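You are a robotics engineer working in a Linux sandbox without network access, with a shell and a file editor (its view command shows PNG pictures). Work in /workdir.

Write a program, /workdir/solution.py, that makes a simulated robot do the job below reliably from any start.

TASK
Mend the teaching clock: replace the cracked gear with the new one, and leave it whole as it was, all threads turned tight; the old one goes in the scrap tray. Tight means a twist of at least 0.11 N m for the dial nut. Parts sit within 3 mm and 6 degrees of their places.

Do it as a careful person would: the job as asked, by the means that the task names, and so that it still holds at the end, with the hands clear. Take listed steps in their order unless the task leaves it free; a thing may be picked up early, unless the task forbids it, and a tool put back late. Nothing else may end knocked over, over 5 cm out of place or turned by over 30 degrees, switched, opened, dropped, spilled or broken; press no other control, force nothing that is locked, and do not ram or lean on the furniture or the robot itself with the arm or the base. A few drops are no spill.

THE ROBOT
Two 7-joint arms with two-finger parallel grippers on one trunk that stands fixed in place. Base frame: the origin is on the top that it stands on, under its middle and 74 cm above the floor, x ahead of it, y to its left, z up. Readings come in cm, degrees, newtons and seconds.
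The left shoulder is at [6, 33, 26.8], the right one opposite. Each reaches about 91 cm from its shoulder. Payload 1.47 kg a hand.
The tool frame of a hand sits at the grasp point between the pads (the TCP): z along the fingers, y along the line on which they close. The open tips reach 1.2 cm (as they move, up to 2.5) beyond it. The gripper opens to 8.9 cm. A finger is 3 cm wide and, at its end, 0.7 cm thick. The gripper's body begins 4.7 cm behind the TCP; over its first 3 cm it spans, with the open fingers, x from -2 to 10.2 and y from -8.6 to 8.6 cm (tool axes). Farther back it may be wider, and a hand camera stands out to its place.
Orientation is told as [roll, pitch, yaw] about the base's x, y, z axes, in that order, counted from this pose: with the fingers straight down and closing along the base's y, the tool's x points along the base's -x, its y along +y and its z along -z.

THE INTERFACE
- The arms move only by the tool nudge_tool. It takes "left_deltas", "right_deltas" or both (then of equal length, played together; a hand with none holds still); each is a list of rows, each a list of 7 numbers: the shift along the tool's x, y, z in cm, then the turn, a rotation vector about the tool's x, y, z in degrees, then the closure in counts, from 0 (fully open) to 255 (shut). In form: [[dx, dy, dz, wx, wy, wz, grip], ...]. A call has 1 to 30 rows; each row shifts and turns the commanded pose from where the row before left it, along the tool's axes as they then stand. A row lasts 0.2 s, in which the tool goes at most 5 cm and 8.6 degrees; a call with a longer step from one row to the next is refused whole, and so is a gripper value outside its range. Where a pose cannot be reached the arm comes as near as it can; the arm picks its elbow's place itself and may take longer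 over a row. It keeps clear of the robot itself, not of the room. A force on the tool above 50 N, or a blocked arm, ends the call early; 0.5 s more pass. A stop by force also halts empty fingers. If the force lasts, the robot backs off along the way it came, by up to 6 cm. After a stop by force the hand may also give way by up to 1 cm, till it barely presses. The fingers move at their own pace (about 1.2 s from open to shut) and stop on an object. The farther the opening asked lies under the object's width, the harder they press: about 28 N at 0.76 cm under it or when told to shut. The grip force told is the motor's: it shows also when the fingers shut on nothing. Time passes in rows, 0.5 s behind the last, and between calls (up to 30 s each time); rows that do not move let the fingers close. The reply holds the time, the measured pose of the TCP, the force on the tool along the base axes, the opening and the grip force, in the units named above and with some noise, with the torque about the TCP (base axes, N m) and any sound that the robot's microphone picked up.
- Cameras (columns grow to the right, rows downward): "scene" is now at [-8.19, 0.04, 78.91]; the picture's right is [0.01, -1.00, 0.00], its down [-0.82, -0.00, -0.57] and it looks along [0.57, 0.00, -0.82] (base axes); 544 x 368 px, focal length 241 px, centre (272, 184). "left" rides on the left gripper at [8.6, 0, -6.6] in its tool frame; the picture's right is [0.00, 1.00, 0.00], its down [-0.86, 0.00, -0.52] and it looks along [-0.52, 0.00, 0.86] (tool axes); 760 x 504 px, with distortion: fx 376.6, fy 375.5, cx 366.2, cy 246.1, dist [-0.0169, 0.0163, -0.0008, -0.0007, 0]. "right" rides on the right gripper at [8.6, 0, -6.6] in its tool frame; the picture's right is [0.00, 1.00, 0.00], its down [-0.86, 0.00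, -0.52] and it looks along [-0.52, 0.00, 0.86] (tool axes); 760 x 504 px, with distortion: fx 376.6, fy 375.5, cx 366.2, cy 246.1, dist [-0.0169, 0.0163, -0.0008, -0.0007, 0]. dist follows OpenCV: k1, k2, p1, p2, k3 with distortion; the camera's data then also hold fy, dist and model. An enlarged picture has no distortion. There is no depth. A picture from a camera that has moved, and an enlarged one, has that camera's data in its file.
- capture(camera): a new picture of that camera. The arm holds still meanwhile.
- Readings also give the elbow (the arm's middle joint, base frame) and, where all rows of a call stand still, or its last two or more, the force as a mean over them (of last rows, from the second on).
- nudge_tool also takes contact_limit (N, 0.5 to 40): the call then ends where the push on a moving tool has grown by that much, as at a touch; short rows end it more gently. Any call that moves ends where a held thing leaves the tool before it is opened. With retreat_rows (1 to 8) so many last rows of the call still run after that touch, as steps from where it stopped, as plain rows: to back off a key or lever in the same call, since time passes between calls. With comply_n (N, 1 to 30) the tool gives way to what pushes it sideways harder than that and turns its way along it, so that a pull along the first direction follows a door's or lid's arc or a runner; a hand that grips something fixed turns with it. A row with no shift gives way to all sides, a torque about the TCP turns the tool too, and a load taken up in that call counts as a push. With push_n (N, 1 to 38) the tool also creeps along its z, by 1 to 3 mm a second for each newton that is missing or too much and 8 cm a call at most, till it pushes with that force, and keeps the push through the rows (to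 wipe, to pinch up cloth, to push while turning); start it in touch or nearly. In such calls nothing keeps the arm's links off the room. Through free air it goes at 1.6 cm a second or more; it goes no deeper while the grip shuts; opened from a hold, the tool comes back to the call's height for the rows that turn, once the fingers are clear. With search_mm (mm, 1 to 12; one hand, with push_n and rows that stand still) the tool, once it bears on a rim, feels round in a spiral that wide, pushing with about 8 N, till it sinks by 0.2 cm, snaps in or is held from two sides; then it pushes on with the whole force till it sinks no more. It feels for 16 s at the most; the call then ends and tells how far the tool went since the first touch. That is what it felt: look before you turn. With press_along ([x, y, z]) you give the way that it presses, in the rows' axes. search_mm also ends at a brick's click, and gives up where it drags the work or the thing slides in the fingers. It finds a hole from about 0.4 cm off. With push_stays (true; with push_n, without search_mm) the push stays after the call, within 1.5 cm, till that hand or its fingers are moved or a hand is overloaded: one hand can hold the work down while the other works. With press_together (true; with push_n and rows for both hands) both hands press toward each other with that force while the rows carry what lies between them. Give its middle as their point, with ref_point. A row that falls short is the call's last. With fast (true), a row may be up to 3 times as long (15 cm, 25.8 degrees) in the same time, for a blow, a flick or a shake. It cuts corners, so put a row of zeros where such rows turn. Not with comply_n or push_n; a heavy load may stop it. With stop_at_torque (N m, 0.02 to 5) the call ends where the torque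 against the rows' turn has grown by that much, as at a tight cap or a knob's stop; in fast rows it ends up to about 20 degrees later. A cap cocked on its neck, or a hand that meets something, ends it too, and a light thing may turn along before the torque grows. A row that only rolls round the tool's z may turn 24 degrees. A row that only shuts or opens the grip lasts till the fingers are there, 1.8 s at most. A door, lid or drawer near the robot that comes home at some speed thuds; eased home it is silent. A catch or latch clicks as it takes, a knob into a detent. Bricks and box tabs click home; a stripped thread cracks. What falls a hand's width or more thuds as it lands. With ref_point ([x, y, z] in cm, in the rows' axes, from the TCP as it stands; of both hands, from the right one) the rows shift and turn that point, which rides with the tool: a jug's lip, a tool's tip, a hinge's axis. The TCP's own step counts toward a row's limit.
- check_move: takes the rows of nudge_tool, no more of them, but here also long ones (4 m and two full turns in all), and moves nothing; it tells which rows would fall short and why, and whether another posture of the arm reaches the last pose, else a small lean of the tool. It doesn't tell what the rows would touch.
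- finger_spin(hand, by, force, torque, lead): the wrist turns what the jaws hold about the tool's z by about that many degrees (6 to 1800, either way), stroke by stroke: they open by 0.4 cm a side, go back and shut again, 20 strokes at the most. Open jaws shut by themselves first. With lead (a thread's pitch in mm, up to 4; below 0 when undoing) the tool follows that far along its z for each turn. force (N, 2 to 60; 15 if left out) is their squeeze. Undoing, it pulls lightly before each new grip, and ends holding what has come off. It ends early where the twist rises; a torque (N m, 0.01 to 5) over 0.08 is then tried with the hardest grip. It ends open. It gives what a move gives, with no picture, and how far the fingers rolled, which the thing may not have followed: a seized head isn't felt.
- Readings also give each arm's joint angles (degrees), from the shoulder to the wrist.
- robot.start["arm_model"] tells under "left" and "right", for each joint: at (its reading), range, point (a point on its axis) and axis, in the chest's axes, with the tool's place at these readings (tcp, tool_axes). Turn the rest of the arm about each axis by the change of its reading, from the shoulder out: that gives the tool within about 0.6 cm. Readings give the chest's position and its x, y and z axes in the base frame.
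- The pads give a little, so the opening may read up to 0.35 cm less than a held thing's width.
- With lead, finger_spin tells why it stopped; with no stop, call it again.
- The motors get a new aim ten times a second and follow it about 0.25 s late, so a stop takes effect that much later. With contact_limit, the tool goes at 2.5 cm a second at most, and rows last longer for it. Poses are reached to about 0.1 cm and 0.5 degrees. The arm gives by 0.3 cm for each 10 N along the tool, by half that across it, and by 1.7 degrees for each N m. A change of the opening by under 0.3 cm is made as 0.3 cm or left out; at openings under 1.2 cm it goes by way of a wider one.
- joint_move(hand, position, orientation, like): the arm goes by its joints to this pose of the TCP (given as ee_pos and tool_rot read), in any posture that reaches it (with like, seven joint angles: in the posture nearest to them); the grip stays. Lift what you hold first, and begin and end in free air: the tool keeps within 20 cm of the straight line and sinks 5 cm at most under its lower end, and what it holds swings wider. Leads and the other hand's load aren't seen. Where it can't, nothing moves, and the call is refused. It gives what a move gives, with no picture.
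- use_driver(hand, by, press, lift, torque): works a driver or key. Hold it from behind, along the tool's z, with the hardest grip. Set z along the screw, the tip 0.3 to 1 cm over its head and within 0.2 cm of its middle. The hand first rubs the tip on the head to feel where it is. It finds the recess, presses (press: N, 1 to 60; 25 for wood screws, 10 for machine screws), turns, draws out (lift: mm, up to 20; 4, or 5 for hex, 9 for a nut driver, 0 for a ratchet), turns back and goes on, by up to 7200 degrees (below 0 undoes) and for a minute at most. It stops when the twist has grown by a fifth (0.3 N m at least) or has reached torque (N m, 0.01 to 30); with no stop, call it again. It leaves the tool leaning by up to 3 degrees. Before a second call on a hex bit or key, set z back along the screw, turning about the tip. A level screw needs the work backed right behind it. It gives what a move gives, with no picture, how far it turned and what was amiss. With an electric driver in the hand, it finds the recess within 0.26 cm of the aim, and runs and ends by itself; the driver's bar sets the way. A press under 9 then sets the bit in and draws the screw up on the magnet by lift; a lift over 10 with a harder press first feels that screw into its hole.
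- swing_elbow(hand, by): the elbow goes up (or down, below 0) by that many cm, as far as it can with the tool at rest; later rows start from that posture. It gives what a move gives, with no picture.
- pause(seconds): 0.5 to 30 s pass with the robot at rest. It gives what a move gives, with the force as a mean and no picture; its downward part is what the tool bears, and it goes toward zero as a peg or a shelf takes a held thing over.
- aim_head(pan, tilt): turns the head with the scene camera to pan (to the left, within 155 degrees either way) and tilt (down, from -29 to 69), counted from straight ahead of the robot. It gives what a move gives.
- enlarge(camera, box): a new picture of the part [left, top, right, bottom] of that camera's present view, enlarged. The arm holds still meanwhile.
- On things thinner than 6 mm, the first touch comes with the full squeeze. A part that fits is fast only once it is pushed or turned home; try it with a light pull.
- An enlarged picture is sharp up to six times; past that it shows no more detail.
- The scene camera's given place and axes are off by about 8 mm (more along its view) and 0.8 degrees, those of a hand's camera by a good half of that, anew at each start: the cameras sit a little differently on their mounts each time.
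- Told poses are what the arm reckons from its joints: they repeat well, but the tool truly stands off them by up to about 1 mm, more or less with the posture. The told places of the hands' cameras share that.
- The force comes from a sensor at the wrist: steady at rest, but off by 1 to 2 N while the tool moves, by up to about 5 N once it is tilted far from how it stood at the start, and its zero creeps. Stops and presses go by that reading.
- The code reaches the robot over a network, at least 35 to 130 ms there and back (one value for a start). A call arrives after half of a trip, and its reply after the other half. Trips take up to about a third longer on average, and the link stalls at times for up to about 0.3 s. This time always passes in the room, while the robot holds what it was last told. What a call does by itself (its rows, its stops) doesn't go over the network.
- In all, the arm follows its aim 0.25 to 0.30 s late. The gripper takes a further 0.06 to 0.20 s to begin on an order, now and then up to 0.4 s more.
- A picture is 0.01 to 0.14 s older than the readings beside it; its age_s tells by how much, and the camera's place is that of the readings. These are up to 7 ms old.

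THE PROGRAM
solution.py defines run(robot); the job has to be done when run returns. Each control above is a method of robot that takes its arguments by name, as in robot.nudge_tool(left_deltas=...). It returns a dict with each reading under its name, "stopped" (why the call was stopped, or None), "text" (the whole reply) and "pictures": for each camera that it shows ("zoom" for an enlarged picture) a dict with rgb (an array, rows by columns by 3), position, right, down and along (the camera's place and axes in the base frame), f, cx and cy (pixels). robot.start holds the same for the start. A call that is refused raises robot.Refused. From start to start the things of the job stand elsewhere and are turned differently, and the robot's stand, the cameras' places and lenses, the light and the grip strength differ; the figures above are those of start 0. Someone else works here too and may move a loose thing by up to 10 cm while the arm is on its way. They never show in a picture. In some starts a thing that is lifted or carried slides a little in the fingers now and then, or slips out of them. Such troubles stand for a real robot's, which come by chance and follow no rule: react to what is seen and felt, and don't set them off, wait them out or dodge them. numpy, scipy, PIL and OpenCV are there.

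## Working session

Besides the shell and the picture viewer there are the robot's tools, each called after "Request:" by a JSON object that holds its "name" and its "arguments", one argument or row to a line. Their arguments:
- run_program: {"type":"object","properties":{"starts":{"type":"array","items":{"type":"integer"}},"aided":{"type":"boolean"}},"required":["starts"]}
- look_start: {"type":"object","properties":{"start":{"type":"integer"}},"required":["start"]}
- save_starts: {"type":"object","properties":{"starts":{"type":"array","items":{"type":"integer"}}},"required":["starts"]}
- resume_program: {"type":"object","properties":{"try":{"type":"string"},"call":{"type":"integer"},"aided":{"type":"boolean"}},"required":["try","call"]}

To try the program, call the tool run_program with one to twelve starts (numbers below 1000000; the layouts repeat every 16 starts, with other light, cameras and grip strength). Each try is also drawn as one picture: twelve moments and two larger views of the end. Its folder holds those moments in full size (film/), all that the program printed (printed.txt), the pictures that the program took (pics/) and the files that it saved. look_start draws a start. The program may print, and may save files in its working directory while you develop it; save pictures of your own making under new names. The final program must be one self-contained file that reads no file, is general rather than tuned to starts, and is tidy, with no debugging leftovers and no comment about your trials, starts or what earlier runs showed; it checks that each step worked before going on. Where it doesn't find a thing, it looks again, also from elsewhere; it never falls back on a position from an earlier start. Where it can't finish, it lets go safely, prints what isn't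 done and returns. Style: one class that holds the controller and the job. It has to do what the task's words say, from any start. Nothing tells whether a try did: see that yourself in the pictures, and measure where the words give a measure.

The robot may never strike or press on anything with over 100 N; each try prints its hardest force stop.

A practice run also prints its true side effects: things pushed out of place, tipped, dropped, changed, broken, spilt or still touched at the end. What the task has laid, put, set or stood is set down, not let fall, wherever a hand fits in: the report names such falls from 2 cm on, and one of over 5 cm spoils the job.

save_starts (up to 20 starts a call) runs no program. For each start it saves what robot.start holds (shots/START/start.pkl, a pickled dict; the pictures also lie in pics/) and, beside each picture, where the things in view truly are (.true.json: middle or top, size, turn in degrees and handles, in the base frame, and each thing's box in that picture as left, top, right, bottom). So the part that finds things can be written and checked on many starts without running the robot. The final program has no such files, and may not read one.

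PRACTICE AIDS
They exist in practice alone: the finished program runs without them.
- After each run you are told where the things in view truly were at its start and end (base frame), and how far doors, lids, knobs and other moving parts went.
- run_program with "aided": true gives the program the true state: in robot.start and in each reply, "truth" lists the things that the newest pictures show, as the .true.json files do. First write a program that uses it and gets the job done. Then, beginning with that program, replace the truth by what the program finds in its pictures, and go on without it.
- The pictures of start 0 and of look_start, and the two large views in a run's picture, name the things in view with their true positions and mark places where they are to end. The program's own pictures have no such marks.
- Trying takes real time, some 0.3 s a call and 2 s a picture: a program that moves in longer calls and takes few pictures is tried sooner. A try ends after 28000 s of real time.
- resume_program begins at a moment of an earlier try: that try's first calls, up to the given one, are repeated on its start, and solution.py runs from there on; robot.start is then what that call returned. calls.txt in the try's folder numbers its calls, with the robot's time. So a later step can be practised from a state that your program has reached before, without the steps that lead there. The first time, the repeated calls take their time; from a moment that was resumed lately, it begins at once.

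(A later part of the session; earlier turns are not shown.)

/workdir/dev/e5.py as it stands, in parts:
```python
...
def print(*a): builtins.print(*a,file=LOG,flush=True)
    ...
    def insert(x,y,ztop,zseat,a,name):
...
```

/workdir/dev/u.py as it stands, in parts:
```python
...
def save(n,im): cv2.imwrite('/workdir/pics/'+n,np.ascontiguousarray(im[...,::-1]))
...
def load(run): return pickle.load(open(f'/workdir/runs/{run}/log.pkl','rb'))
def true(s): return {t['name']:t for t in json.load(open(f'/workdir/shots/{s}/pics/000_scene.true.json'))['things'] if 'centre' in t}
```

```bash
cd /workdir; awk '/screw_on/,0' runs/023_start4/log.txt | cut -c1-200 | head -90; echo; tail -n 32 runs/023_start7/log.txt | cut -c1-200 | head -12; echo; tail -n 32 runs/023_start8/log.txt | cut -c1-200 | head -12
```

```text
 > t=252 #151 screw_on()
  . #152 t=256.7 n19  <0.00 0.07 13.29|-179.7 0.3 156.7> roll 145 F[-0.2, 0.0, -0.5] Mz 0.01 op 2.60 qr-38,14,55,123,-16,50,-133  
  > t=257 #152 line_up(arr)
   = check_hold() (v30,True) hold [-0.02 -0.01  2.77] [  0.9  -0.9 -90. ] at <0.03 0.03 10.52|1.4 -0.3 -113.3>
   = follow_dial(v30) None dial [ 51.9  -20.39   3.87]
   . #155 t=257.9 n1  <0.05 0.05 12.93|179.9 -1.4 156.5> roll 145 F[-0.4, 0.2, -0.5] Mz 0.00 op 2.60 qr-38,16,55,122,-15,51,-134  
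   . #156 t=258.8 n1  <0.01 0.03 11.30|180.0 -1.1 156.5> roll 145 F[0.0, 0.1, -0.4] Mz 0.02 op 2.60 qr-36,18,53,124,-18,48,-132  
   = check_hold() (v32,True) hold [-0.12 -0.04  2.79] [  2.   -1.1 -90. ] at <0.05 -0.03 8.51|0.9 -0.6 -113.5>
   = follow_dial(v32) None dial [ 51.92 -20.38   3.87]
   . #159 t=260.1 n1  <0.01 -0.04 11.43|179.4 -2.1 156.4> roll 145 F[-0.1, -0.4, -0.5] Mz 0.01 op 2.60 qr-37,18,54,123,-17,49,-133  
   . #160 t=260.9 n1  <-0.00 0.00 11.26|179.4 -2.1 156.4> roll 145 F[-0.1, 0.1, -0.7] Mz 0.01 op 2.60 qr-37,18,54,123,-17,49,-133  
  = line_up True
  . #161 t=263.1 n10 cont=4 <-0.04 0.00 10.67|179.4 -2.0 156.5> roll 145 F[1.0, -1.0, -0.7] Mz 0.01 op 2.55 qr-36,19,53,123,-18,48,-132 STOP the force on the tool changed by as mu 
  . #162 t=263.9 n1  <-0.04 0.00 10.67|179.4 -2.0 156.5> roll 145 F[-0.8, -1.3, 2.4] Mz 0.00 op 2.55 qr-36,19,53,123,-18,48,-132  
  . #163 t=266.8 n13 stop=0.07 <-0.01 0.00 10.61|-178.5 0.5 32.1> roll 21 F[1.0, -0.3, 0.5] Mz 0.00 op 2.60 qr-16,13,32,124,-8,46,-15 STOP the torque grew by the amount asked; t 
  > t=267 #163 tighten()
   . #164 t=268.0 n1  <-0.01 -0.02 10.61|-178.2 0.0 32.1> roll 21 F[0.0, -0.2, 0.2] Mz 0.01 op 4.00 qr-16,13,32,124,-7,45,-16  
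   . #165 t=269.1 n2  <0.01 -0.08 10.63|-178.3 -1.0 71.5> roll 60 F[-0.6, 0.0, -0.5] Mz 0.01 op 4.00 qr-20,14,36,124,-9,46,-54  
   . #166 t=270.0 n1  <0.01 0.10 9.91|179.9 -0.1 71.3> roll 60 F[0.2, 0.0, -0.3] Mz 0.02 op 4.00 qr-19,14,35,125,-12,43,-51  
   . #167 t=271.0 n2  <-0.00 0.09 9.93|179.8 -0.1 71.3> roll 60 F[-0.1, 0.0, -0.3] Mz 0.02 op 4.00 qr-19,14,35,126,-12,43,-51  
   . #168 t=272.7 n1  <-0.04 0.12 9.92|180.0 -0.1 71.4> roll 60 F[-1.5, 0.1, 0.2] Mz 0.03 op 2.69 qr-19,14,35,125,-12,44,-51  
   . #169 t=273.9 n3  <-0.04 0.11 9.92|179.7 -0.2 68.5> roll 57 F[-0.3, -0.1, -0.2] Mz 0.03 op 2.63 qr-19,14,35,126,-12,43,-48  
   . #170 t=275.2 n3  <-0.04 0.11 9.92|179.8 -0.2 65.1> roll 54 F[0.1, -0.1, 0.0] Mz 0.03 op 2.63 qr-18,14,34,126,-12,43,-45  
   . #171 t=276.5 n3  <-0.03 0.10 9.92|179.7 -0.2 62.5> roll 51 F[0.2, -0.5, 0.1] Mz 0.03 op 2.63 qr-18,14,34,126,-11,43,-43  
   . #172 t=277.8 n3  <-0.03 0.10 9.92|179.7 -0.1 59.5> roll 48 F[-0.3, 0.0, 0.1] Mz 0.03 op 2.63 qr-17,14,34,126,-11,43,-40  
   . #173 t=279.0 n3  <-0.03 0.10 9.91|179.6 -0.1 56.1> roll 45 F[-0.1, 0.2, 0.0] Mz 0.03 op 2.63 qr-17,14,33,126,-11,43,-36  
   . #174 t=280.3 n3  <-0.02 0.10 9.91|179.6 -0.1 53.4> roll 42 F[0.1, 0.0, -0.2] Mz 0.01 op 2.63 qr-16,14,33,126,-11,43,-34  
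   . #175 t=281.5 n3  <-0.02 0.10 9.91|179.6 -0.1 50.4> roll 39 F[0.4, -0.5, 0.1] Mz 0.03 op 2.60 qr-16,14,32,126,-11,43,-31  
   . #176 t=282.8 n3  <-0.01 0.09 9.91|179.7 -0.1 47.5> roll 36 F[0.0, -0.2, 0.0] Mz 0.02 op 2.60 qr-16,14,32,126,-11,43,-28  
   . #177 t=284.1 n3  <-0.01 0.09 9.91|179.7 -0.1 44.1> roll 33 F[0.0, 0.3, -0.1] Mz 0.01 op 2.60 qr-15,14,31,126,-10,43,-25  
   . #178 t=285.4 n3  <-0.00 0.09 9.91|179.7 -0.1 41.2> roll 30 F[-0.1, -0.3, -0.3] Mz 0.02 op 2.60 qr-15,14,31,126,-10,43,-22  
   . #179 t=286.7 n3  <-0.00 0.09 9.90|179.7 -0.1 38.1> roll 27 F[0.2, -0.7, -0.1] Mz 0.02 op 2.60 qr-14,13,30,126,-10,43,-19  
   . #180 t=288.0 n3  <-0.01 0.08 9.90|179.8 -0.1 35.5> roll 24 F[0.4, -0.5, -0.1] Mz 0.02 op 2.60 qr-14,13,30,126,-10,43,-16  
   . #181 t=289.2 n3  <0.00 0.08 9.90|179.8 -0.1 32.3> roll 21 F[0.0, 0.1, -0.1] Mz 0.02 op 2.60 qr-14,13,30,126,-10,43,-14  
   . #182 t=290.5 n3  <0.00 0.08 9.90|179.8 -0.1 29.5> roll 18 F[0.2, -0.1, -0.1] Mz 0.01 op 2.60 qr-13,13,29,126,-10,43,-11  
   . #183 t=291.8 n3  <0.00 0.07 9.90|179.8 -0.1 26.4> roll 15 F[0.2, -0.5, -0.1] Mz 0.03 op 2.60 qr-13,13,29,126,-10,43,-8  
   . #184 t=293.0 n3  <0.00 0.07 9.90|179.8 -0.1 23.2> roll 12 F[0.1, -0.6, -0.1] Mz 0.02 op 2.60 qr-12,13,28,126,-9,43,-5  
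   . #185 t=295.1 n3  <0.01 0.06 9.89|179.9 -0.1 20.4> roll 9 F[0.6, 0.1, -0.2] Mz 0.03 op 2.60 qr-12,13,28,125,-9,43,-2  
   . #186 t=296.3 n3  <0.01 0.06 9.89|179.9 -0.1 17.5> roll 6 F[0.5, 0.1, -0.3] Mz 0.02 op 2.60 qr-12,13,28,125,-9,43,1  
   . #187 t=297.6 n3  <0.01 0.05 9.89|179.9 -0.1 14.3> roll 3 F[0.6, -0.2, -0.1] Mz 0.00 op 2.60 qr-11,13,27,125,-9,43,4  
   . #188 t=298.9 n3  <0.01 0.05 9.89|179.9 -0.1 11.3> roll -0 F[0.4, -0.2, -0.2] Mz 0.03 op 2.60 qr-11,13,27,125,-9,43,7  
   . #189 t=300.1 n3  <0.01 0.05 9.89|179.8 -0.1 8.4> roll -3 F[0.4, -0.1, -0.1] Mz 0.01 op 2.60 qr-10,13,26,125,-9,43,9  
   . #190 t=302.2 n3  <0.01 0.03 9.87|179.9 -0.1 5.4> roll -6 F[1.1, 0.1, -0.3] Mz 0.02 op 2.60 qr-10,13,26,126,-8,43,12  
   . #191 t=303.4 n3  <0.01 0.03 9.87|179.9 -0.1 2.5> roll -9 F[1.0, -0.2, -0.3] Mz 0.02 op 2.60 qr-10,13,26,126,-8,43,15  
   . #192 t=304.7 n3  <0.01 0.02 9.87|179.9 -0.1 -0.9> roll -12 F[2.0, -0.1, -3.3] Mz 0.01 op 2.60 qr-9,13,25,126,-8,43,18  
   . #193 t=306.0 n3  <0.01 0.02 9.87|179.9 -0.1 -3.7> roll -15 F[1.3, -0.1, -3.2] Mz 0.04 op 2.60 qr-9,13,25,126,-8,43,21  
   . #194 t=307.2 n3  <0.01 0.01 9.87|179.9 -0.1 -6.6> roll -18 F[1.5, 0.0, -3.5] Mz 0.02 op 2.60 qr-8,13,24,126,-8,43,24  
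   . #195 t=308.5 n3  <0.01 0.01 9.86|179.9 -0.1 -9.7> roll -21 F[1.1, 0.4, -3.6] Mz 0.02 op 2.60 qr-8,13,24,126,-8,43,27  
   . #196 t=309.8 n3  <-0.00 0.00 9.86|179.9 -0.2 -12.8> roll -24 F[0.9, -0.1, -3.5] Mz 0.03 op 2.60 qr-8,13,24,126,-8,43,30  
   . #197 t=311.0 n3  <-0.00 0.00 9.86|179.8 -0.1 -15.8> roll -27 F[-0.4, -2.9, -2.8] Mz 0.03 op 2.60 qr-7,13,23,126,-8,43,33  
   . #198 t=312.3 n3  <-0.00 0.00 9.86|179.8 -0.1 -18.9> roll -30 F[-0.7, -2.6, -2.8] Mz 0.03 op 2.60 qr-7,13,23,126,-7,43,36  
   . #199 t=313.6 n3  <-0.00 0.00 9.86|179.8 -0.1 -21.6> roll -33 F[-0.9, -2.6, -2.9] Mz 0.04 op 2.60 qr-6,13,22,126,-7,43,38  
   . #200 t=314.8 n3  <-0.00 0.00 9.86|179.8 -0.1 -24.6> roll -36 F[-0.6, -2.7, -2.6] Mz 0.03 op 2.60 qr-6,13,22,126,-7,43,41  
  = tighten False twist 0.010
  . #201 t=316.9 n1  <-0.04 0.07 9.90|179.8 -0.1 -24.6> roll -36 F[0.4, -0.3, -0.2] Mz 0.01 op 4.09 qr-6,12,22,126,-7,43,41  
  . #202 t=319.2 n8  <-0.02 0.13 9.93|179.9 0.4 156.7> roll 145 F[-0.1, -0.1, -0.2] Mz 0.01 op 4.09 qr-33,18,50,125,-19,44,-131  
  . #203 t=320.0 n1  <0.02 -0.04 10.02|-179.6 -0.2 156.5> roll 145 F[0.1, -0.2, 0.0] Mz 0.01 op 4.09 qr-32,18,49,124,-19,46,-131  
  . #204 t=321.5 n1  <0.03 0.00 10.03|-179.7 -0.2 156.5> roll 145 F[0.7, 0.7, 0.0] Mz -0.01 op 2.55 qr-32,18,49,124,-19,46,-131  
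  . #205 t=326.7 n13 stop=0.07 <0.01 0.08 9.94|179.9 0.2 -134.0> roll -146 F[-2.1, 1.6, 0.2] Mz 0.02 op 2.55 qr7,12,8,126,-2,43,147  
  . #206 t=328.0 n1  <0.03 -0.02 9.90|180.0 -0.3 -134.0> roll -145 F[-0.1, -0.4, 0.2] Mz 0.01 op 4.00 qr7,12,8,125,-3,43,148  
  . #207 t=331.3 n13  <-0.01 0.01 9.90|-179.7 -0.2 156.8> roll 145 F[0.2, -0.2, 0.1] Mz 0.00 op 4.00 qr-31,18,48,125,-18,45,-132  
  . #208 t=332.1 n1  <-0.04 -0.07 10.04|179.8 -0.2 156.5> roll 145 F[0.2, -0.6, 0.2] Mz 0.01 op 4.00 qr-32,17,48,125,-18,45,-132  
  . #209 t=333.6 n1  <-0.01 -0.02 10.05|179.7 -0.1 156.1> roll 145 F[1.3, 1.8, -0.1] Mz 0.00 op 2.80 qr-32,17,48,125,-18,45,-132  
  . #210 t=338.1 n13 stop=0.07 <-0.04 0.06 9.93|180.0 0.4 -133.3> roll -145 F[-1.7, 2.8, 0.3] Mz 0.03 op 2.80 qr4,12,12,126,-3,42,147  
  . #211 t=339.3 n1  <0.01 -0.06 9.92|-180.0 0.4 -133.5> roll -145 F[0.1, -0.2, 0.1] Mz 0.01 op 4.00 qr4,12,12,126,-3,42,147  
  . #212 t=342.6 n13  <0.05 -0.04 9.93|179.9 0.2 156.6> roll 145 F[0.3, -0.2, 0.4] Mz 0.01 op 4.00 qr-32,18,49,125,-19,45,-131  
  . #213 t=343.7 n1  <-0.00 -0.02 10.03|179.9 -0.2 156.6> roll 145 F[-0.1, -0.6, -0.4] Mz 0.01 op 4.00 qr-33,18,49,125,-18,45,-132  
  . #214 t=344.9 n1  <0.01 -0.03 10.04|179.9 -0.3 156.6> roll 145 F[0.5, 0.0, 0.0] Mz 0.00 op 2.60 qr-33,18,49,125,-18,45,-132  
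  . #215 t=349.0 n13 stop=0.07 <-0.02 0.06 9.94|179.9 0.0 -133.9> roll -145 F[0.8, 2.1, 0.0] Mz 0.04 op 2.60 qr7,12,8,126,-2,43,147  
  . #216 t=350.2 n1  <-0.06 -0.03 9.93|179.9 0.0 -133.9> roll -145 F[0.2, -0.3, 0.1] Mz 0.01 op 4.00 qr7,12,8,126,-2,43,147  
  . #217 t=353.5 n13  <-0.04 -0.03 9.95|180.0 0.1 156.6> roll 145 F[-0.2, -0.6, -0.3] Mz 0.00 op 4.00 qr-33,18,50,125,-19,45,-131  
  . #218 t=354.4 n1  <-0.01 0.05 10.04|-180.0 -0.4 156.3> roll 145 F[0.0, -0.5, 0.1] Mz 0.01 op 4.00 qr-33,18,50,124,-19,46,-131  
  . #219 t=355.8 n1  <-0.03 0.01 10.03|-179.9 -0.5 156.3> roll 145 F[-0.4, -1.6, 0.4] Mz 0.01 op 2.80 qr-33,18,50,124,-19,46,-131  
  . #220 t=359.9 n13 stop=0.07 <-0.04 0.05 9.94|179.8 -0.2 -133.5> roll -145 F[-3.9, -0.6, 2.5] Mz 0.03 op 2.80 qr7,12,8,125,-2,43,147  
  . #221 t=361.6 n1  <-0.04 0.05 9.93|179.8 -0.2 -133.7> roll -145 F[0.1, -0.4, 0.1] Mz 0.00 op 4.00 qr7,12,8,125,-2,43,147  
  . #222 t=364.9 n13  <0.00 0.02 9.90|-180.0 -0.1 157.0> roll 146 F[0.5, -0.1, 0.1] Mz 0.00 op 4.00 qr-27,16,43,125,-16,44,-134  
  . #223 t=365.7 n1  <-0.03 0.04 10.08|-180.0 -0.1 156.3> roll 145 F[0.0, -0.2, -0.1] Mz 0.01 op 4.00 qr-27,16,43,125,-15,45,-134  
  . #224 t=367.2 n1  <-0.04 0.02 10.08|-180.0 -0.1 156.3> roll 145 F[-0.4, -0.9, -0.1] Mz 0.03 op 2.60 qr-27,16,43,125,-15,45,-134  
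  . #225 t=370.9 n13 stop=0.07 <-0.04 0.03 9.97|179.8 0.1 -133.7> roll -145 F[-3.1, -0.5, 3.0] Mz 0.03 op 2.60 qr11,12,5,126,-1,43,146  
  . #226 t=372.3 n1  <-0.05 0.04 9.96|179.9 0.1 -133.9> roll -145 F[0.1, -0.2, 0.1] Mz 0.00 op 4.00 qr11,12,5,126,-1,43,146  
  . #227 t=375.6 n13  <-0.05 0.08 9.90|180.0 -0.1 157.3> roll 146 F[0.0, -0.2, 0.2] Mz 0.00 op 4.00 qr-22,15,39,125,-14,44,-136  
  . #228 t=376.5 n1  <-0.00 -0.14 10.10|180.0 -0.1 156.0> roll 145 F[0.1, -0.5, -0.4] Mz 0.01 op 4.00 qr-22,15,39,125,-13,44,-135  
  . #229 t=378.1 n1  <0.06 -0.02 10.08|180.0 -0.1 156.0> roll 145 F[0.5, 0.2, -0.2] Mz 0.00 op 2.80 qr-22,15,39,125,-13,44,-135  
  . #230 t=388.2 n29 stop=0.07 <0.04 0.09 9.99|179.9 0.4 -133.5> roll -145 F[0.9, 3.4, -0.2] Mz 0.03 op 2.80 qr12,12,3,126,-0,43,145  
  . #231 t=389.5 n1  <0.02 -0.11 10.09|-180.0 -0.1 -133.6> roll -145 F[0.3, -0.4, 0.3] Mz 0.01 op 4.00 qr13,12,3,125,-1,43,146  
  . #232 t=392.7 n13  <0.01 -0.05 10.04|180.0 -0.1 156.5> roll 145 F[0.0, -0.8, 0.8] Mz 0.01 op 4.00 qr-21,14,37,125,-12,44,-136  
  . #233 t=393.6 n1  <0.03 -0.11 10.02|180.0 0.0 156.5> roll 145 F[0.4, -0.7, -0.2] Mz 0.00 op 4.00 qr-21,14,37,125,-13,44,-136  
  . #234 t=395.1 n1  <0.09 -0.04 10.02|180.0 0.0 156.5> roll 145 F[0.2, -1.0, 0.1] Mz 0.02 op 2.69 qr-21,15,37,125,-13,44,-136  
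  . #235 t=399.4 n30 stop=0.07 <-0.13 0.04 9.97|-179.9 0.2 -8.5> roll -20 F[-0.7, -1.4, -0.2] Mz -0.10 op 2.60 qr-0,12,16,126,-4,43,23 STOP the torque grew by the amount asked; t 
  > t=399 #235 tighten()

! lift Slipped('a part slipped out of the fingers')
Traceback (most recent call last):
  File "solution.py", line 1561, in run
    try: (globals().get("dev_main") or (lambda r: ClockMender(r).mend()))(robot)
         ~~~~~~~~~~~~~~~~~~~~~~~~~~~~~~~~~~~~~~~~~~~~~~~~~~~~~~~~~~~~~~~~^^^^^^^
  File "solution.py", line 1595, in dev_main
    was = on_side(name)
  File "solution.py", line 1578, in on_side
    assert m.close_on(name, best); m.lift()
                                   ~~~~~~^^
  File "solution.py", line 1526, in g
    try: r = f(m, *a, **k)

         ~~~~~~~~~~~~~~~~~~~~~~~~~~~~~~~~~~~~~~~~~~~~~~~~~~~~~~~~~~~~~~~~^^^^^^^
  File "solution.py", line 1604, in dev_main
    at_rim(name)
    ~~~~~~^^^^^^
  File "solution.py", line 1586, in at_rim
    m.take(name, m.seat(name)); r = DIAL_RADIUS + PARTS[name].discs[0][0] - 0.1
    ~~~~~~^^^^^^^^^^^^^^^^^^^^
  File "solution.py", line 1055, in take
    self.lift()
    ~~~~~~~~~^^
  File "solution.py", line 1526, in g
    try: r = f(m, *a, **k)
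```

```bash
cd /workdir; ls shots | tr '\n' ' '; ls shots/9 shots/9/pics; ls runs/018_start25 runs/018_start25/pics runs/018_start27/pics; python - <<'EOF'
import json,glob
for s in (9,11,0):
    for f in sorted(glob.glob(f'/workdir/shots/{s}/pics/*scene*.true.json')):
        d=json.load(open(f)); print(s); 
        for t in (d if isinstance(d,list) else d.get('things',d)): print('  ',t)
EOF
```

```text
0 1 10 11 12 13 14 15 16 17 18 19 2 20 21 22 23 24 25 27 28 3 30 35 4 41 43 5 57 59 6 7 73 75 8 9 shots/9:
pics
start.pkl

shots/9/pics:
000_left.json
000_left.png
000_left.true.json
000_right.json
000_right.png
000_right.true.json
000_scene.json
000_scene.png
000_scene.true.json
runs/018_start25:
calls.txt
film
film.png
log.pkl
log.txt
pics
printed.txt
solution.py
states.pkl

runs/018_start25/pics:
000_left.json
000_left.png
000_right.json
000_right.png
000_scene.json
000_scene.png
010_scene.json
010_scene.png
011_zoom.json
011_zoom.png
013_left.json
013_left.png
015_left.json
015_left.png
017_left.json
017_left.png
021_right.json
021_right.png
023_right.json
023_right.png
025_right.json
025_right.png

runs/018_start27/pics:
000_left.json
000_left.png
000_right.json
000_right.png
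000_scene.json
000_scene.png
010_scene.json
010_scene.png
011_zoom.json
011_zoom.png
013_left.json
013_left.png
015_left.json
015_left.png
017_left.json
017_left.png
021_right.json
021_right.png
023_right.json
023_right.png
025_right.json
025_right.png
9
   {'name': 'teaching clock dial', 'centre': [54.3, 2.6, 4.5], 'size': [23.2, 23.2, 7.4], 'yaw': 46.0, 'tilt': 0, 'foot_top_z': [0.8, 8.3], 'box': [251, 142, 309, 189]}
   {'name': 'hour hand', 'centre': [55.8, 2.5, 4.9], 'size': [9.5, 6.7, 2.1], 'yaw': -6.0, 'tilt': 0, 'foot_top_z': [3.8, 5.9], 'box': [271, 154, 289, 167]}
   {'name': 'minute hand', 'centre': [57.5, 5.1, 6.3], 'size': [10.3, 2.2, 1.1], 'yaw': 38.0, 'tilt': 3, 'foot_top_z': [5.5, 7.2]}
   {'name': 'dial nut', 'centre': [54.3, 2.6, 7.8], 'size': [2.8, 2.8, 1.2], 'yaw': 46.0, 'tilt': 0, 'foot_top_z': [7.2, 8.4], 'box': [276, 150, 284, 158]}
   {'name': 'cracked gear', 'centre': [57.3, -0.3, 3.9], 'size': [6.2, 6.2, 2.1], 'yaw': 46.0, 'tilt': 0, 'foot_top_z': [2.8, 4.9], 'box': [284, 151, 296, 163]}
   {'name': 'scrap tray', 'top': [31.8, -9.0, 1.2], 'size': [10.0, 10.0], 'yaw': 46.0}
   {'name': 'scrap tray', 'centre': [31.8, -9.0, 1.9], 'size': [11.0, 11.0, 2.2], 'yaw': 46.0, 'tilt': 0, 'foot_top_z': [0.8, 3.0], 'box': [287, 197, 330, 236]}
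   {'name': 'clock lesson board', 'centre': [54.3, 2.6, 0.9], 'size': [62.0, 31.0, 1.7], 'yaw': 46.0, 'tilt': 0, 'foot_top_z': [0.0, 1.7], 'box': [206, 132, 365, 246]}
11
   {'name': 'teaching clock dial', 'centre': [46.0, -5.5, 4.5], 'size': [23.2, 23.2, 7.4], 'yaw': 40.0, 'tilt': 0, 'foot_top_z': [0.8, 8.3], 'box': [258, 166, 280, 187]}
   {'name': 'new gear', 'centre': [64.6, 1.1, 1.9], 'size': [6.2, 6.2, 2.1], 'yaw': 40.0, 'tilt': 0, 'foot_top_z': [0.8, 2.9]}
   {'name': 'scrap tray', 'top': [22.4, -14.8, 1.2], 'size': [10.0, 10.0], 'yaw': 40.0}
   {'name': 'leaflet', 'centre': [43.8, -10.8, 10.0], 'size': [42.0, 19.3, 26.5], 'yaw': 45.0, 'tilt': 91, 'foot_top_z': [-0.5, 20.6], 'box': [240, 89, 381, 222]}
   {'name': 'clock lesson board', 'centre': [45.9, -5.5, 0.9], 'size': [62.0, 31.0, 1.7], 'yaw': 40.0, 'tilt': 0, 'foot_top_z': [0.0, 1.7], 'box': [215, 107, 369, 247]}
   {'name': 'scrap tray', 'centre': [22.4, -14.8, 1.9], 'size': [11.0, 11.0, 2.2], 'yaw': 40.0, 'tilt': 0, 'foot_top_z': [0.8, 3.0], 'box': [292, 206, 333, 237]}
0
   {'name': 'teaching clock dial', 'centre': [46.6, -6.0, 4.5], 'size': [23.2, 23.2, 7.4], 'yaw': 41.0, 'tilt': 0, 'foot_top_z': [0.8, 8.3], 'box': [256, 160, 316, 211]}
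   {'name': 'new gear', 'centre': [65.2, 0.8, 1.9], 'size': [6.2, 6.2, 2.1], 'yaw': 41.0, 'tilt': 0, 'foot_top_z': [0.8, 2.9], 'box': [261, 144, 276, 155]}
   {'name': 'hour hand', 'centre': [47.7, -5.1, 4.9], 'size': [9.5, 6.7, 2.1], 'yaw': 41.0, 'tilt': 0, 'foot_top_z': [3.8, 5.9], 'box': [275, 168, 295, 188]}
   {'name': 'minute hand', 'centre': [43.9, -2.9, 6.3], 'size': [10.3, 2.2, 1.1], 'yaw': 131.0, 'tilt': 3, 'foot_top_z': [5.5, 7.2], 'box': [267, 177, 288, 191]}
   {'name': 'dial nut', 'centre': [46.6, -6.0, 7.8], 'size': [2.8, 2.8, 1.2], 'yaw': 41.0, 'tilt': 0, 'foot_top_z': [7.2, 8.4], 'box': [283, 170, 290, 178]}
   {'name': 'cracked gear', 'centre': [49.3, -9.2, 3.9], 'size': [6.2, 6.2, 2.1], 'yaw': 41.0, 'tilt': 0, 'foot_top_z': [2.8, 4.9], 'box': [289, 169, 302, 183]}
   {'name': 'scrap tray', 'top': [23.2, -15.6, 1.2], 'size': [10.0, 10.0], 'yaw': 41.0}
   {'name': 'leaflet', 'centre': [21.7, 22.1, 13.3], 'size': [42.0, 19.3, 26.5], 'yaw': 51.0, 'tilt': 0, 'foot_top_z': [0.0, 26.5], 'box': [113, 178, 270, 316]}
   {'name': 'clock lesson board', 'centre': [46.6, -6.0, 0.9], 'size': [62.0, 31.0, 1.7], 'yaw': 41.0, 'tilt': 0, 'foot_top_z': [0.0, 1.7], 'box': [209, 127, 375, 273]}
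```

Request:
{"name": "look_start", "arguments": {
  "start": 9
}}

```text
t: 0.0
left_ee_pos: [36.62, 13.88, 32.65]
left_tool_rot: [0.0, 0.0, 0.0]
left_wrist_force: [0.0, 0.0, 0.0]
left_moment: [0.0, 0.0, 0.0]
left_opening: 8.87
left_grip_force: 0.1
left_joint angles: [44.2, -23.3, -9.8, 123.2, -3.9, 79.9, -144.2]
left_elbow: [1.69, 38.41, 55.8]
right_ee_pos: [36.64, -13.77, 31.54]
right_tool_rot: [0.0, 0.0, 0.0]
right_wrist_force: [0.0, 0.0, 0.0]
right_moment: [0.0, 0.0, 0.0]
right_opening: 8.87
right_grip_force: 0.1
right_joint angles: [59.1, -25.0, -21.8, 124.8, -9.2, 78.7, -139.0]
right_elbow: [3.6, -40.79, 55.4]
chest position: [0.0, -0.0, 26.81]
chest axes: [[1.0, 0.0, 0.0], [0.0, 1.0, 0.0], [0.0, 0.0, 1.0]]
head pan, tilt: [5.3, 55.2]
pictures: runs/024_start9/pics/000_scene.png, runs/024_start9/pics/000_right.png, runs/024_start9/pics/000_left.png
```

Request:
{"name": "look_start", "arguments": {
  "start": 11
}}

```text
t: 0.0
left_ee_pos: [43.82, 14.96, 26.53]
left_tool_rot: [0.0, 0.0, 0.0]
left_wrist_force: [0.0, 0.0, 0.0]
left_moment: [0.0, 0.0, 0.0]
left_opening: 8.87
left_grip_force: 0.0
left_joint angles: [47.1, -11.7, -20.0, 122.4, -4.3, 68.6, -150.9]
left_elbow: [6.6, 35.0, 56.49]
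right_ee_pos: [41.91, -27.71, 29.01]
right_tool_rot: [0.1, -0.1, 0.0]
right_wrist_force: [0.0, 0.0, 0.0]
right_moment: [0.0, 0.0, 0.0]
right_opening: 8.87
right_grip_force: 0.0
right_joint angles: [82.1, -46.8, -53.0, 126.3, -35.6, 86.9, -138.0]
right_elbow: [7.5, -52.61, 49.2]
chest position: [-0.02, 0.0, 26.79]
chest axes: [[1.0, 0.0, 0.0], [0.0, 1.0, 0.0], [0.0, 0.0, 1.0]]
head pan, tilt: [1.9, 59.7]
pictures: runs/025_start11/pics/000_scene.png, runs/025_start11/pics/000_right.png, runs/025_start11/pics/000_left.png
```

```bash
cd /workdir; python - <<'EOF'
from PIL import Image
import glob
for r,o in (('018_start25','a'),('018_start27','b')):
    fs=sorted(glob.glob(f'runs/{r}/pics/0[12]*.png'))
    ims=[Image.open(f).convert('RGB').resize((660,438)) for f in fs]
    W=Image.new('RGB',(660*3,438*3))
    for i,im in enumerate(ims): W.paste(im,((i%3)*660,(i//3)*438))
    W.save(f'pics/{o}.png')
EOF
```

```text
(no output)
```

View /workdir/pics/a.png

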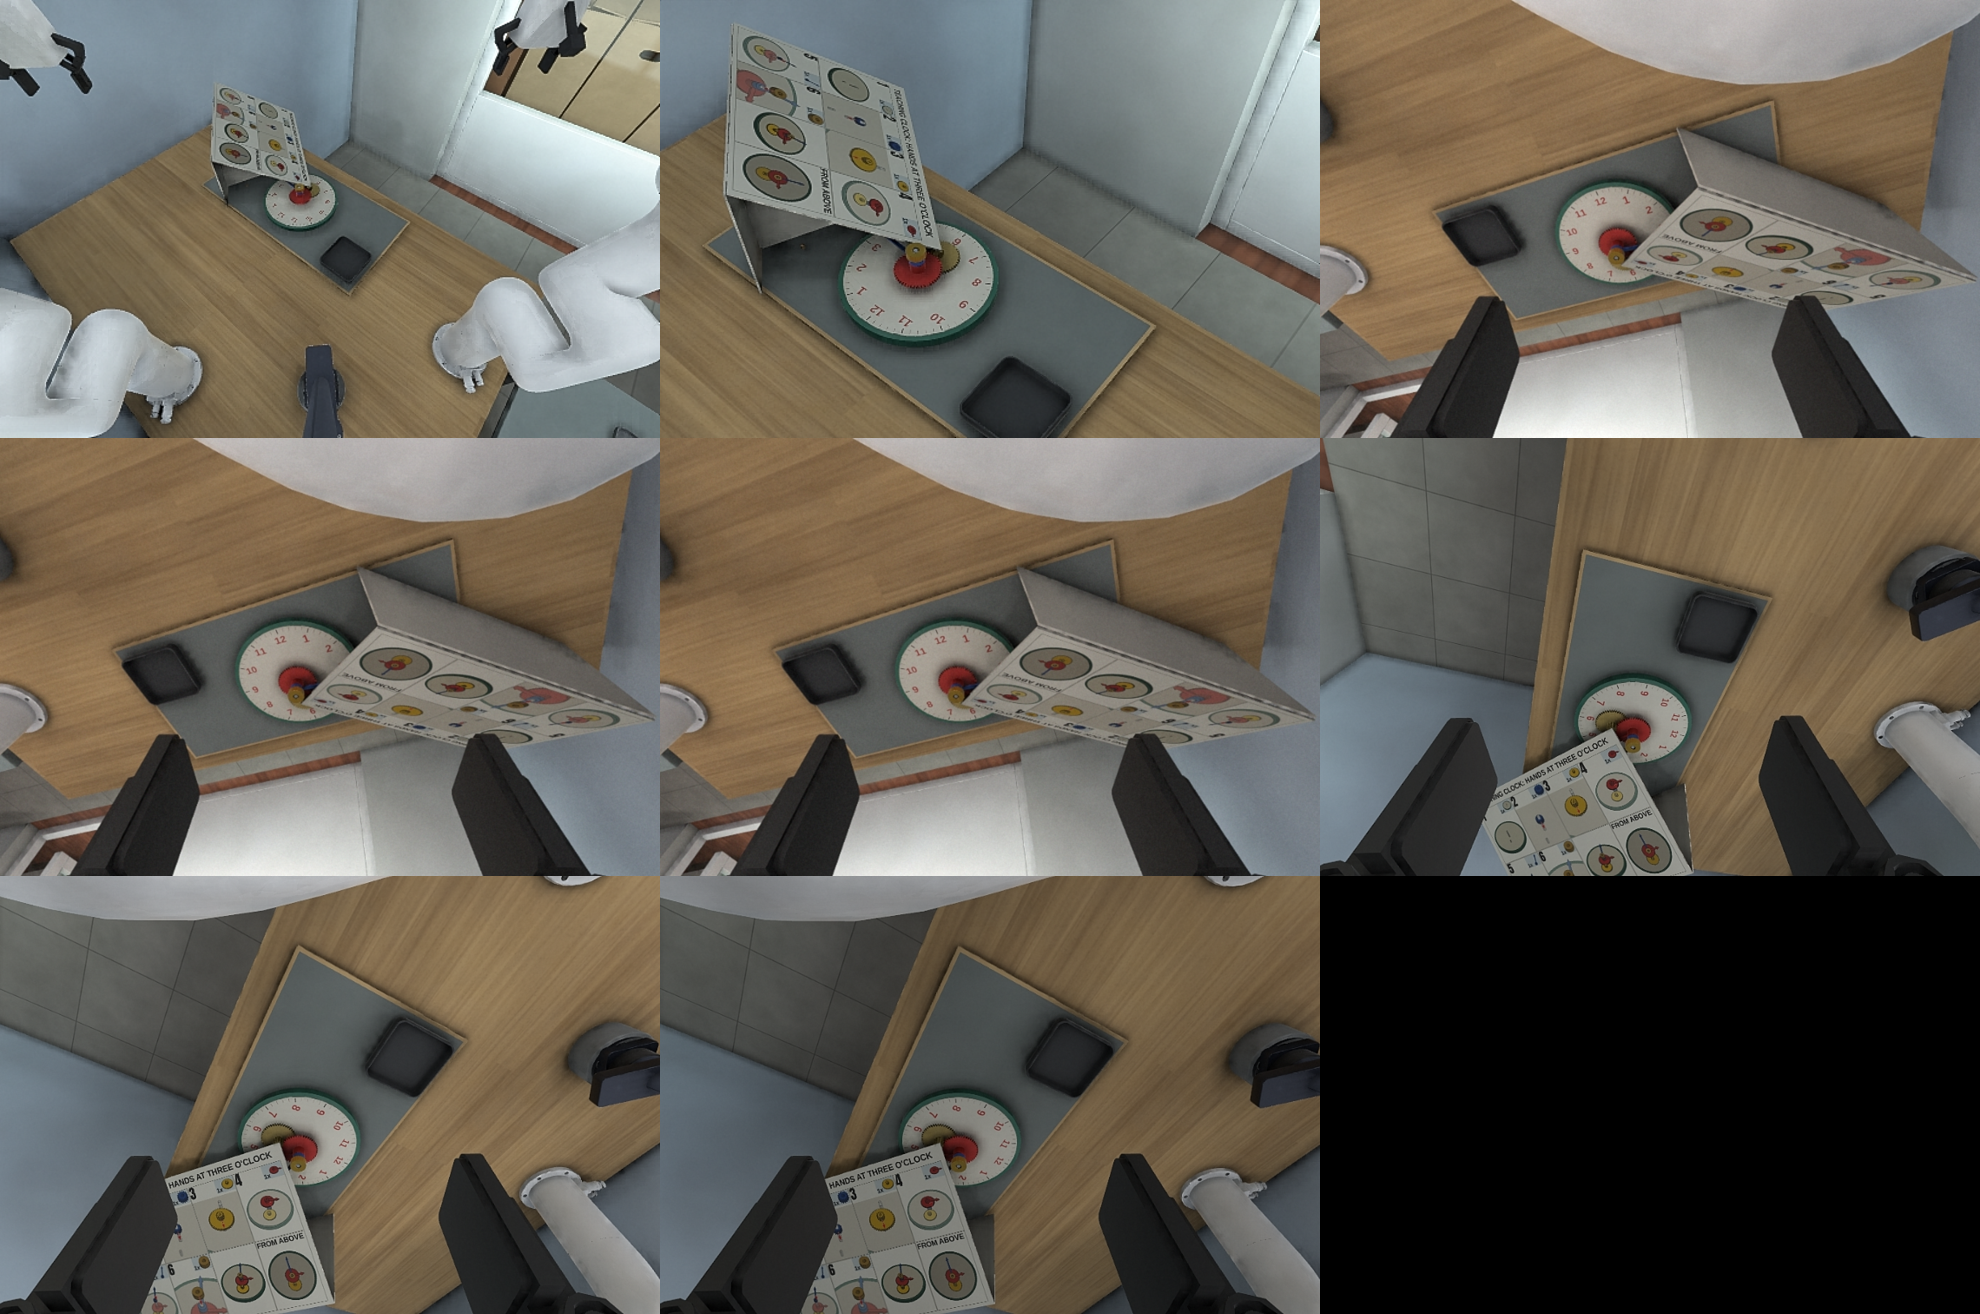

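View /workdir/pics/b.png

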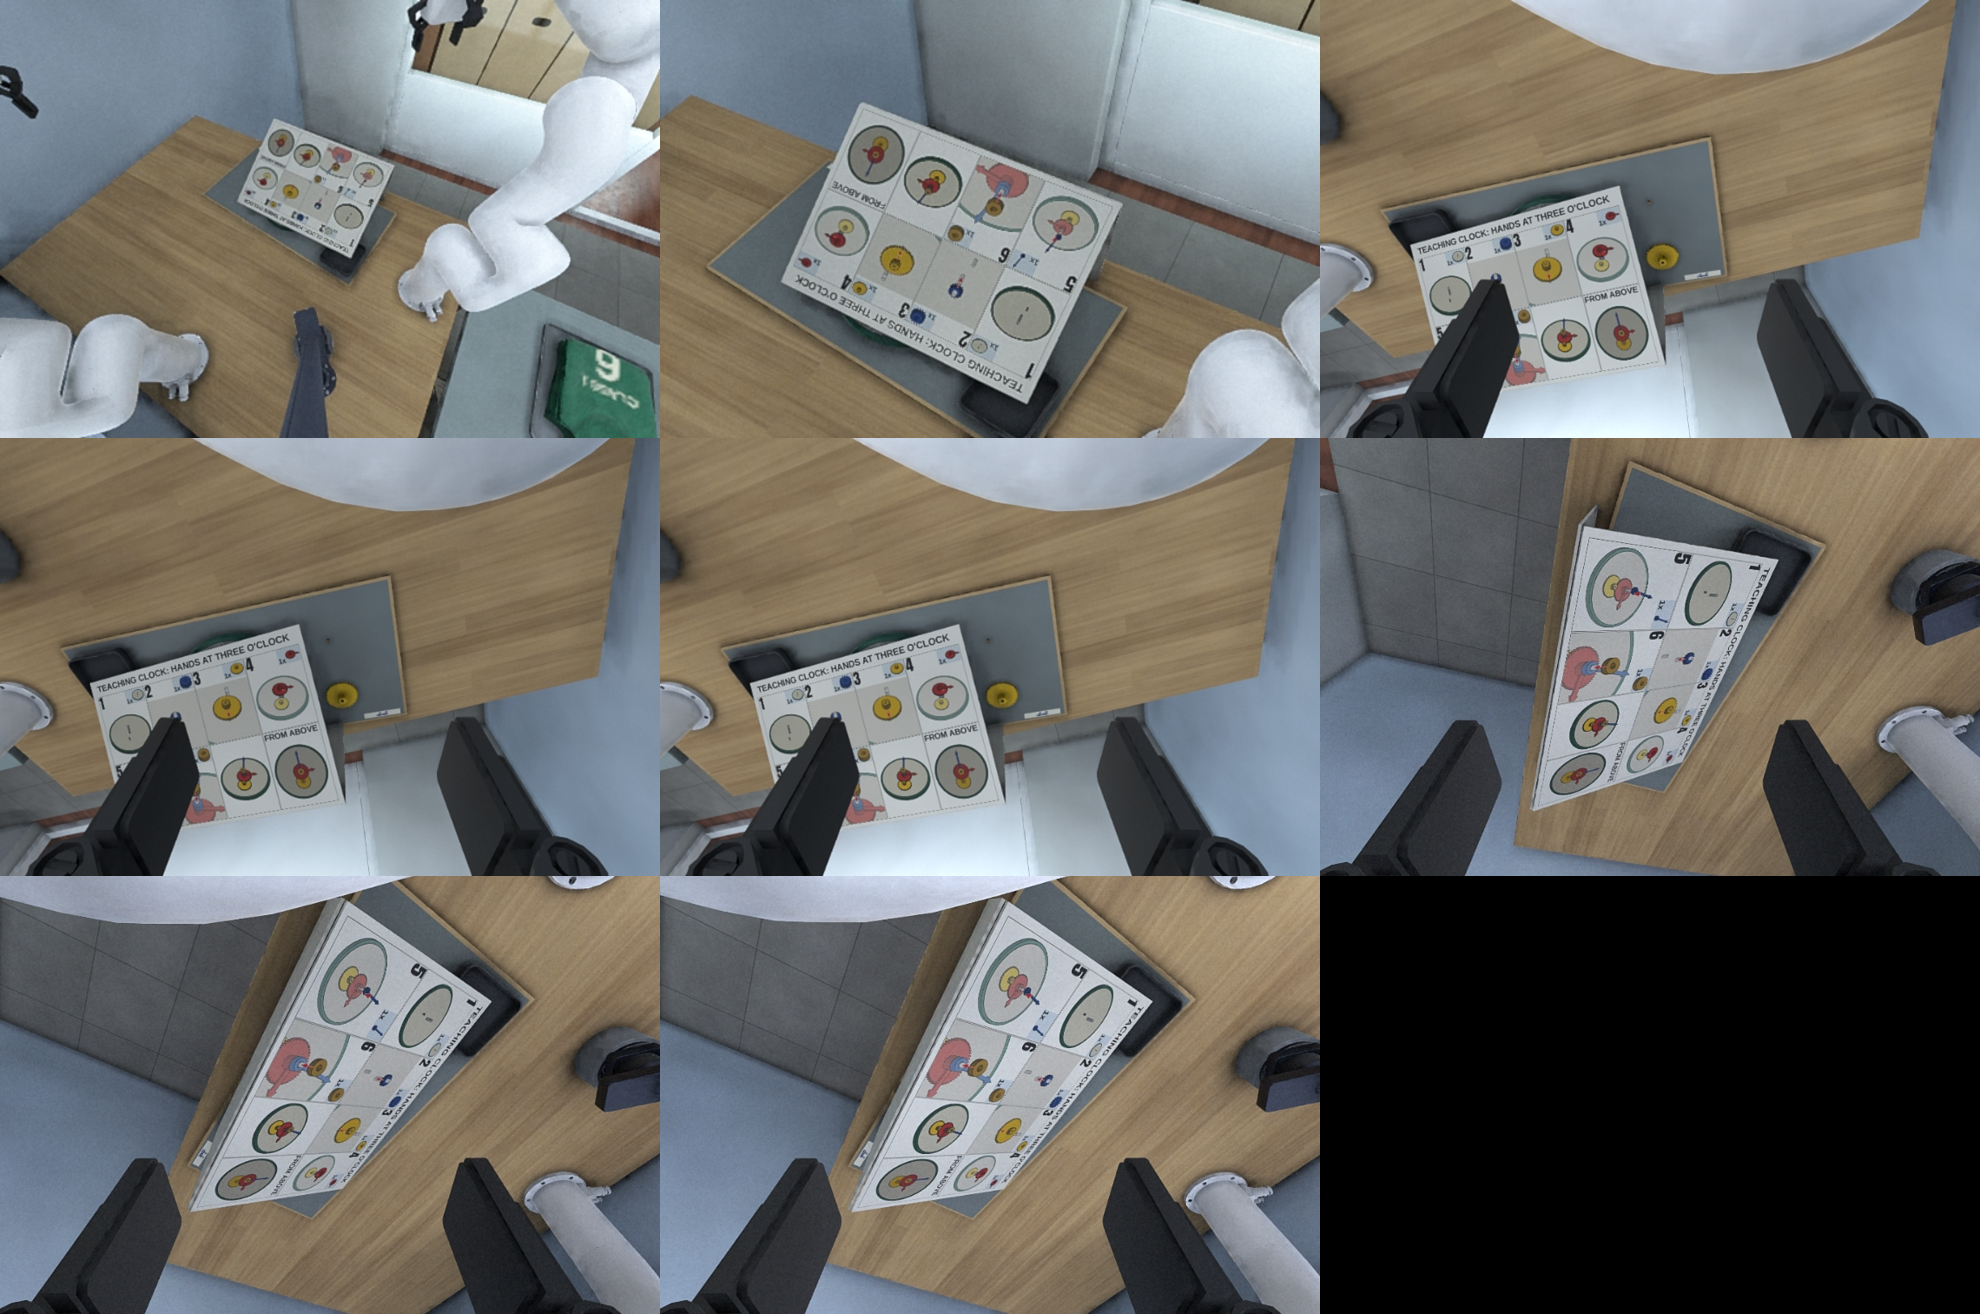

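```bash
cd /workdir; cut -c1-170 runs/018_start25/log.txt | tail -n 22; python -c "
import cv2; print(cv2.__version__, hasattr(cv2,'SIFT_create'))"; cat dev/u.py; python - <<'EOF'
import sys; sys.path.insert(0,'/workdir/dev')
from u import *
for r in ('018_start25','018_start27'):
    L=load(r)
    for i,l in enumerate(L):
        print(r,i,l['hand'],l['on_hand'],np.round(l['picture']['position'],1),np.round(l['picture']['along'],2),[ (t['centre'],t['yaw'],t['tilt'],t['foot_top_z']) for t in (l['truth'] or []) if t['name']=='leaflet'])
EOF
```

```text
. #1 t=5.6 n0 seco=5 [ 44.87 -20.68  29.77] roll 162 F[-0.2, 0.0, 0.0] Mz 0.00 op 8.89 qr93,-34,-60,118,-29,82,-137  
. #2 t=7.1 n4  [34.4  18.61 47.98] roll -153 F[0.0, -0.2, -0.4] Mz -0.02 op 8.89 ql67,-27,-25,97,-12,108,-139  
. #3 t=7.9 n1  [34.45 18.66 47.99] roll -153 F[0.0, 0.1, 0.0] Mz -0.03 op 8.89 ql67,-27,-26,97,-12,108,-139  
. #4 t=10.0 n7  [49.95 44.96 46.03] roll 165 F[0.2, 0.0, 0.7] Mz -0.01 op 8.89 ql94,-29,-78,74,-30,109,-173  
. #5 t=11.6 n5  [ 44.9  -20.67  48.07] roll 162 F[0.0, 0.1, 0.4] Mz -0.01 op 8.89 qr102,-20,-63,80,-19,108,-146  
. #6 t=12.5 n1  [ 44.92 -20.64  48.05] roll 162 F[0.2, 0.2, 0.4] Mz 0.00 op 8.89 qr102,-20,-63,80,-19,108,-146  
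. #7 t=14.3 n6  [ 49.97 -45.02  45.96] roll -165 F[-0.2, 0.3, 0.4] Mz 0.00 op 8.89 qr97,-33,-75,74,-35,112,-170  
. #10 t=16.8 n9  [45.79 28.13 45.95] roll 124 F[0.6, 0.3, -0.1] Mz -0.01 op 8.89 ql152,-76,-24,79,-79,156,-175  
. #12 t=17.9 n6  [45.74 28.19 46.  ] roll 124 F[0.1, 0.0, 0.2] Mz -0.01 op 8.89 ql152,-75,-25,79,-79,156,-175  
. #14 t=18.9 n14  [45.75 28.19 45.99] roll 124 F[0.1, 0.1, 0.0] Mz -0.01 op 8.89 ql152,-75,-25,79,-79,156,-175  
. #16 t=21.3 n8  [49.94 45.03 46.02] roll 165 F[-0.3, 0.3, 0.2] Mz -0.03 op 8.89 ql133,-72,-28,69,-92,153,-149  
. #17 t=23.6 n8  [ 35.03 -30.08  44.02] roll -125 F[0.6, 0.1, 0.2] Mz 0.00 op 8.89 qr126,-75,-29,102,-48,141,-163  
. #19 t=24.8 n5  [ 42.41 -28.02  43.97] roll -114 F[0.2, 0.1, 0.4] Mz -0.01 op 8.89 qr150,-81,-23,88,-70,156,-175  
. #21 t=25.8 n7  [ 42.37 -28.05  43.93] roll -114 F[-0.2, -0.3, 0.3] Mz 0.00 op 8.89 qr150,-81,-23,89,-70,156,-175  
. #23 t=28.7 n9  [ 50.06 -45.08  45.96] roll -164 F[0.1, -0.3, 0.1] Mz -0.01 op 8.89 qr133,-72,-29,68,-92,152,-149  
wall 54
4.12.0 True
import numpy as np, cv2, pickle, json, glob
from scipy.spatial.transform import Rotation as Rot
np.set_printoptions(precision=3, suppress=True, linewidth=160)
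def Rz(a): return Rot.from_euler('z',a,degrees=True).as_matrix()
def proj(p,P):
    R=np.array([p['right'],p['down'],p['along']]); q=(np.asarray(P)-p['position'])@R.T
    x=q[...,0]/q[...,2];y=q[...,1]/q[...,2]
    if 'dist' in p:
        k1,k2,p1,p2,k3=p['dist'];r2=x*x+y*y;g=1+k1*r2+k2*r2*r2+k3*r2**3
        x,y=x*g+2*p1*x*y+p2*(r2+2*x*x),y*g+p1*(r2+2*y*y)+2*p2*x*y
    return np.stack([p['f']*x+p['cx'],p.get('fy',p['f'])*y+p['cy']],-1)
def rect(p,c,yaw,z,half,s):
    n=int(2*half*s); g=(np.arange(n)-(n-1)/2)/s; X,Y=np.meshgrid(g,-g)
    P=np.stack([X,Y,np.full_like(X,z)],-1)@Rz(yaw).T+[c[0],c[1],0]
    uv=proj(p,P).astype(np.float32); return cv2.remap(p['rgb'],uv[...,0],uv[...,1],cv2.INTER_CUBIC)
def save(n,im): cv2.imwrite('/workdir/pics/'+n,np.ascontiguousarray(im[...,::-1]))
def tile(ims,cols,scale=1):
    ims=[cv2.resize(i,None,fx=scale,fy=scale,interpolation=cv2.INTER_AREA) for i in ims]
    h=max(i.shape[0] for i in ims);w=max(i.shape[1] for i in ims)
    W=np.zeros((h*((len(ims)+cols-1)//cols),w*cols,3),np.uint8)
    for k,i in enumerate(ims): W[h*(k//cols):h*(k//cols)+i.shape[0],w*(k%cols):w*(k%cols)+i.shape[1]]=i if i.ndim==3 else i[...,None]
    return W
def load(run): return pickle.load(open(f'/workdir/runs/{run}/log.pkl','rb'))
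def true(s): return {t['name']:t for t in json.load(open(f'/workdir/shots/{s}/pics/000_scene.true.json'))['things'] if 'centre' in t}
018_start25 0 right False [-8.1 -0.7 79. ] [ 0.58 -0.05 -0.81] []
018_start25 1 right False [-8.1 -0.7 79. ] [ 0.58 -0.05 -0.81] []
018_start25 2 left True [41.8 35.8 52.6] [ 0.24 -0.46 -0.86] []
018_start25 3 left True [41.7 35.8 52.6] [ 0.24 -0.46 -0.86] []
018_start25 4 left True [41.7 35.8 52.6] [ 0.24 -0.46 -0.86] []
018_start25 5 right True [ 30.7 -37.5  50.6] [ 0.26  0.45 -0.86] []
018_start25 6 right True [ 40.  -36.3  50.5] [ 0.14  0.5  -0.86] []
018_start25 7 right True [ 40.  -36.4  50.5] [ 0.14  0.5  -0.86] []
018_start27 0 right False [-8.9 -2.  78.4] [ 0.5  -0.14 -0.86] []
018_start27 1 right False [-8.9 -2.  78.4] [ 0.5  -0.14 -0.86] []
018_start27 2 left True [41.9 35.9 52.5] [ 0.24 -0.46 -0.85] []
018_start27 3 left True [41.8 35.9 52.6] [ 0.24 -0.46 -0.86] []
018_start27 4 left True [41.8 35.9 52.6] [ 0.24 -0.46 -0.86] []
018_start27 5 right True [ 30.8 -37.5  50.5] [ 0.25  0.45 -0.86] [([43.8, -10.8, 10.0], 45.0, 91, [-0.5, 20.6])]
018_start27 6 right True [ 40.  -36.5  50.6] [ 0.14  0.5  -0.86] [([43.8, -10.8, 10.0], 45.0, 91, [-0.5, 20.6])]
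018_start27 7 right True [ 40.  -36.4  50.5] [ 0.14  0.5  -0.86] [([43.8, -10.8, 10.0], 45.0, 91, [-0.5, 20.6])]
```

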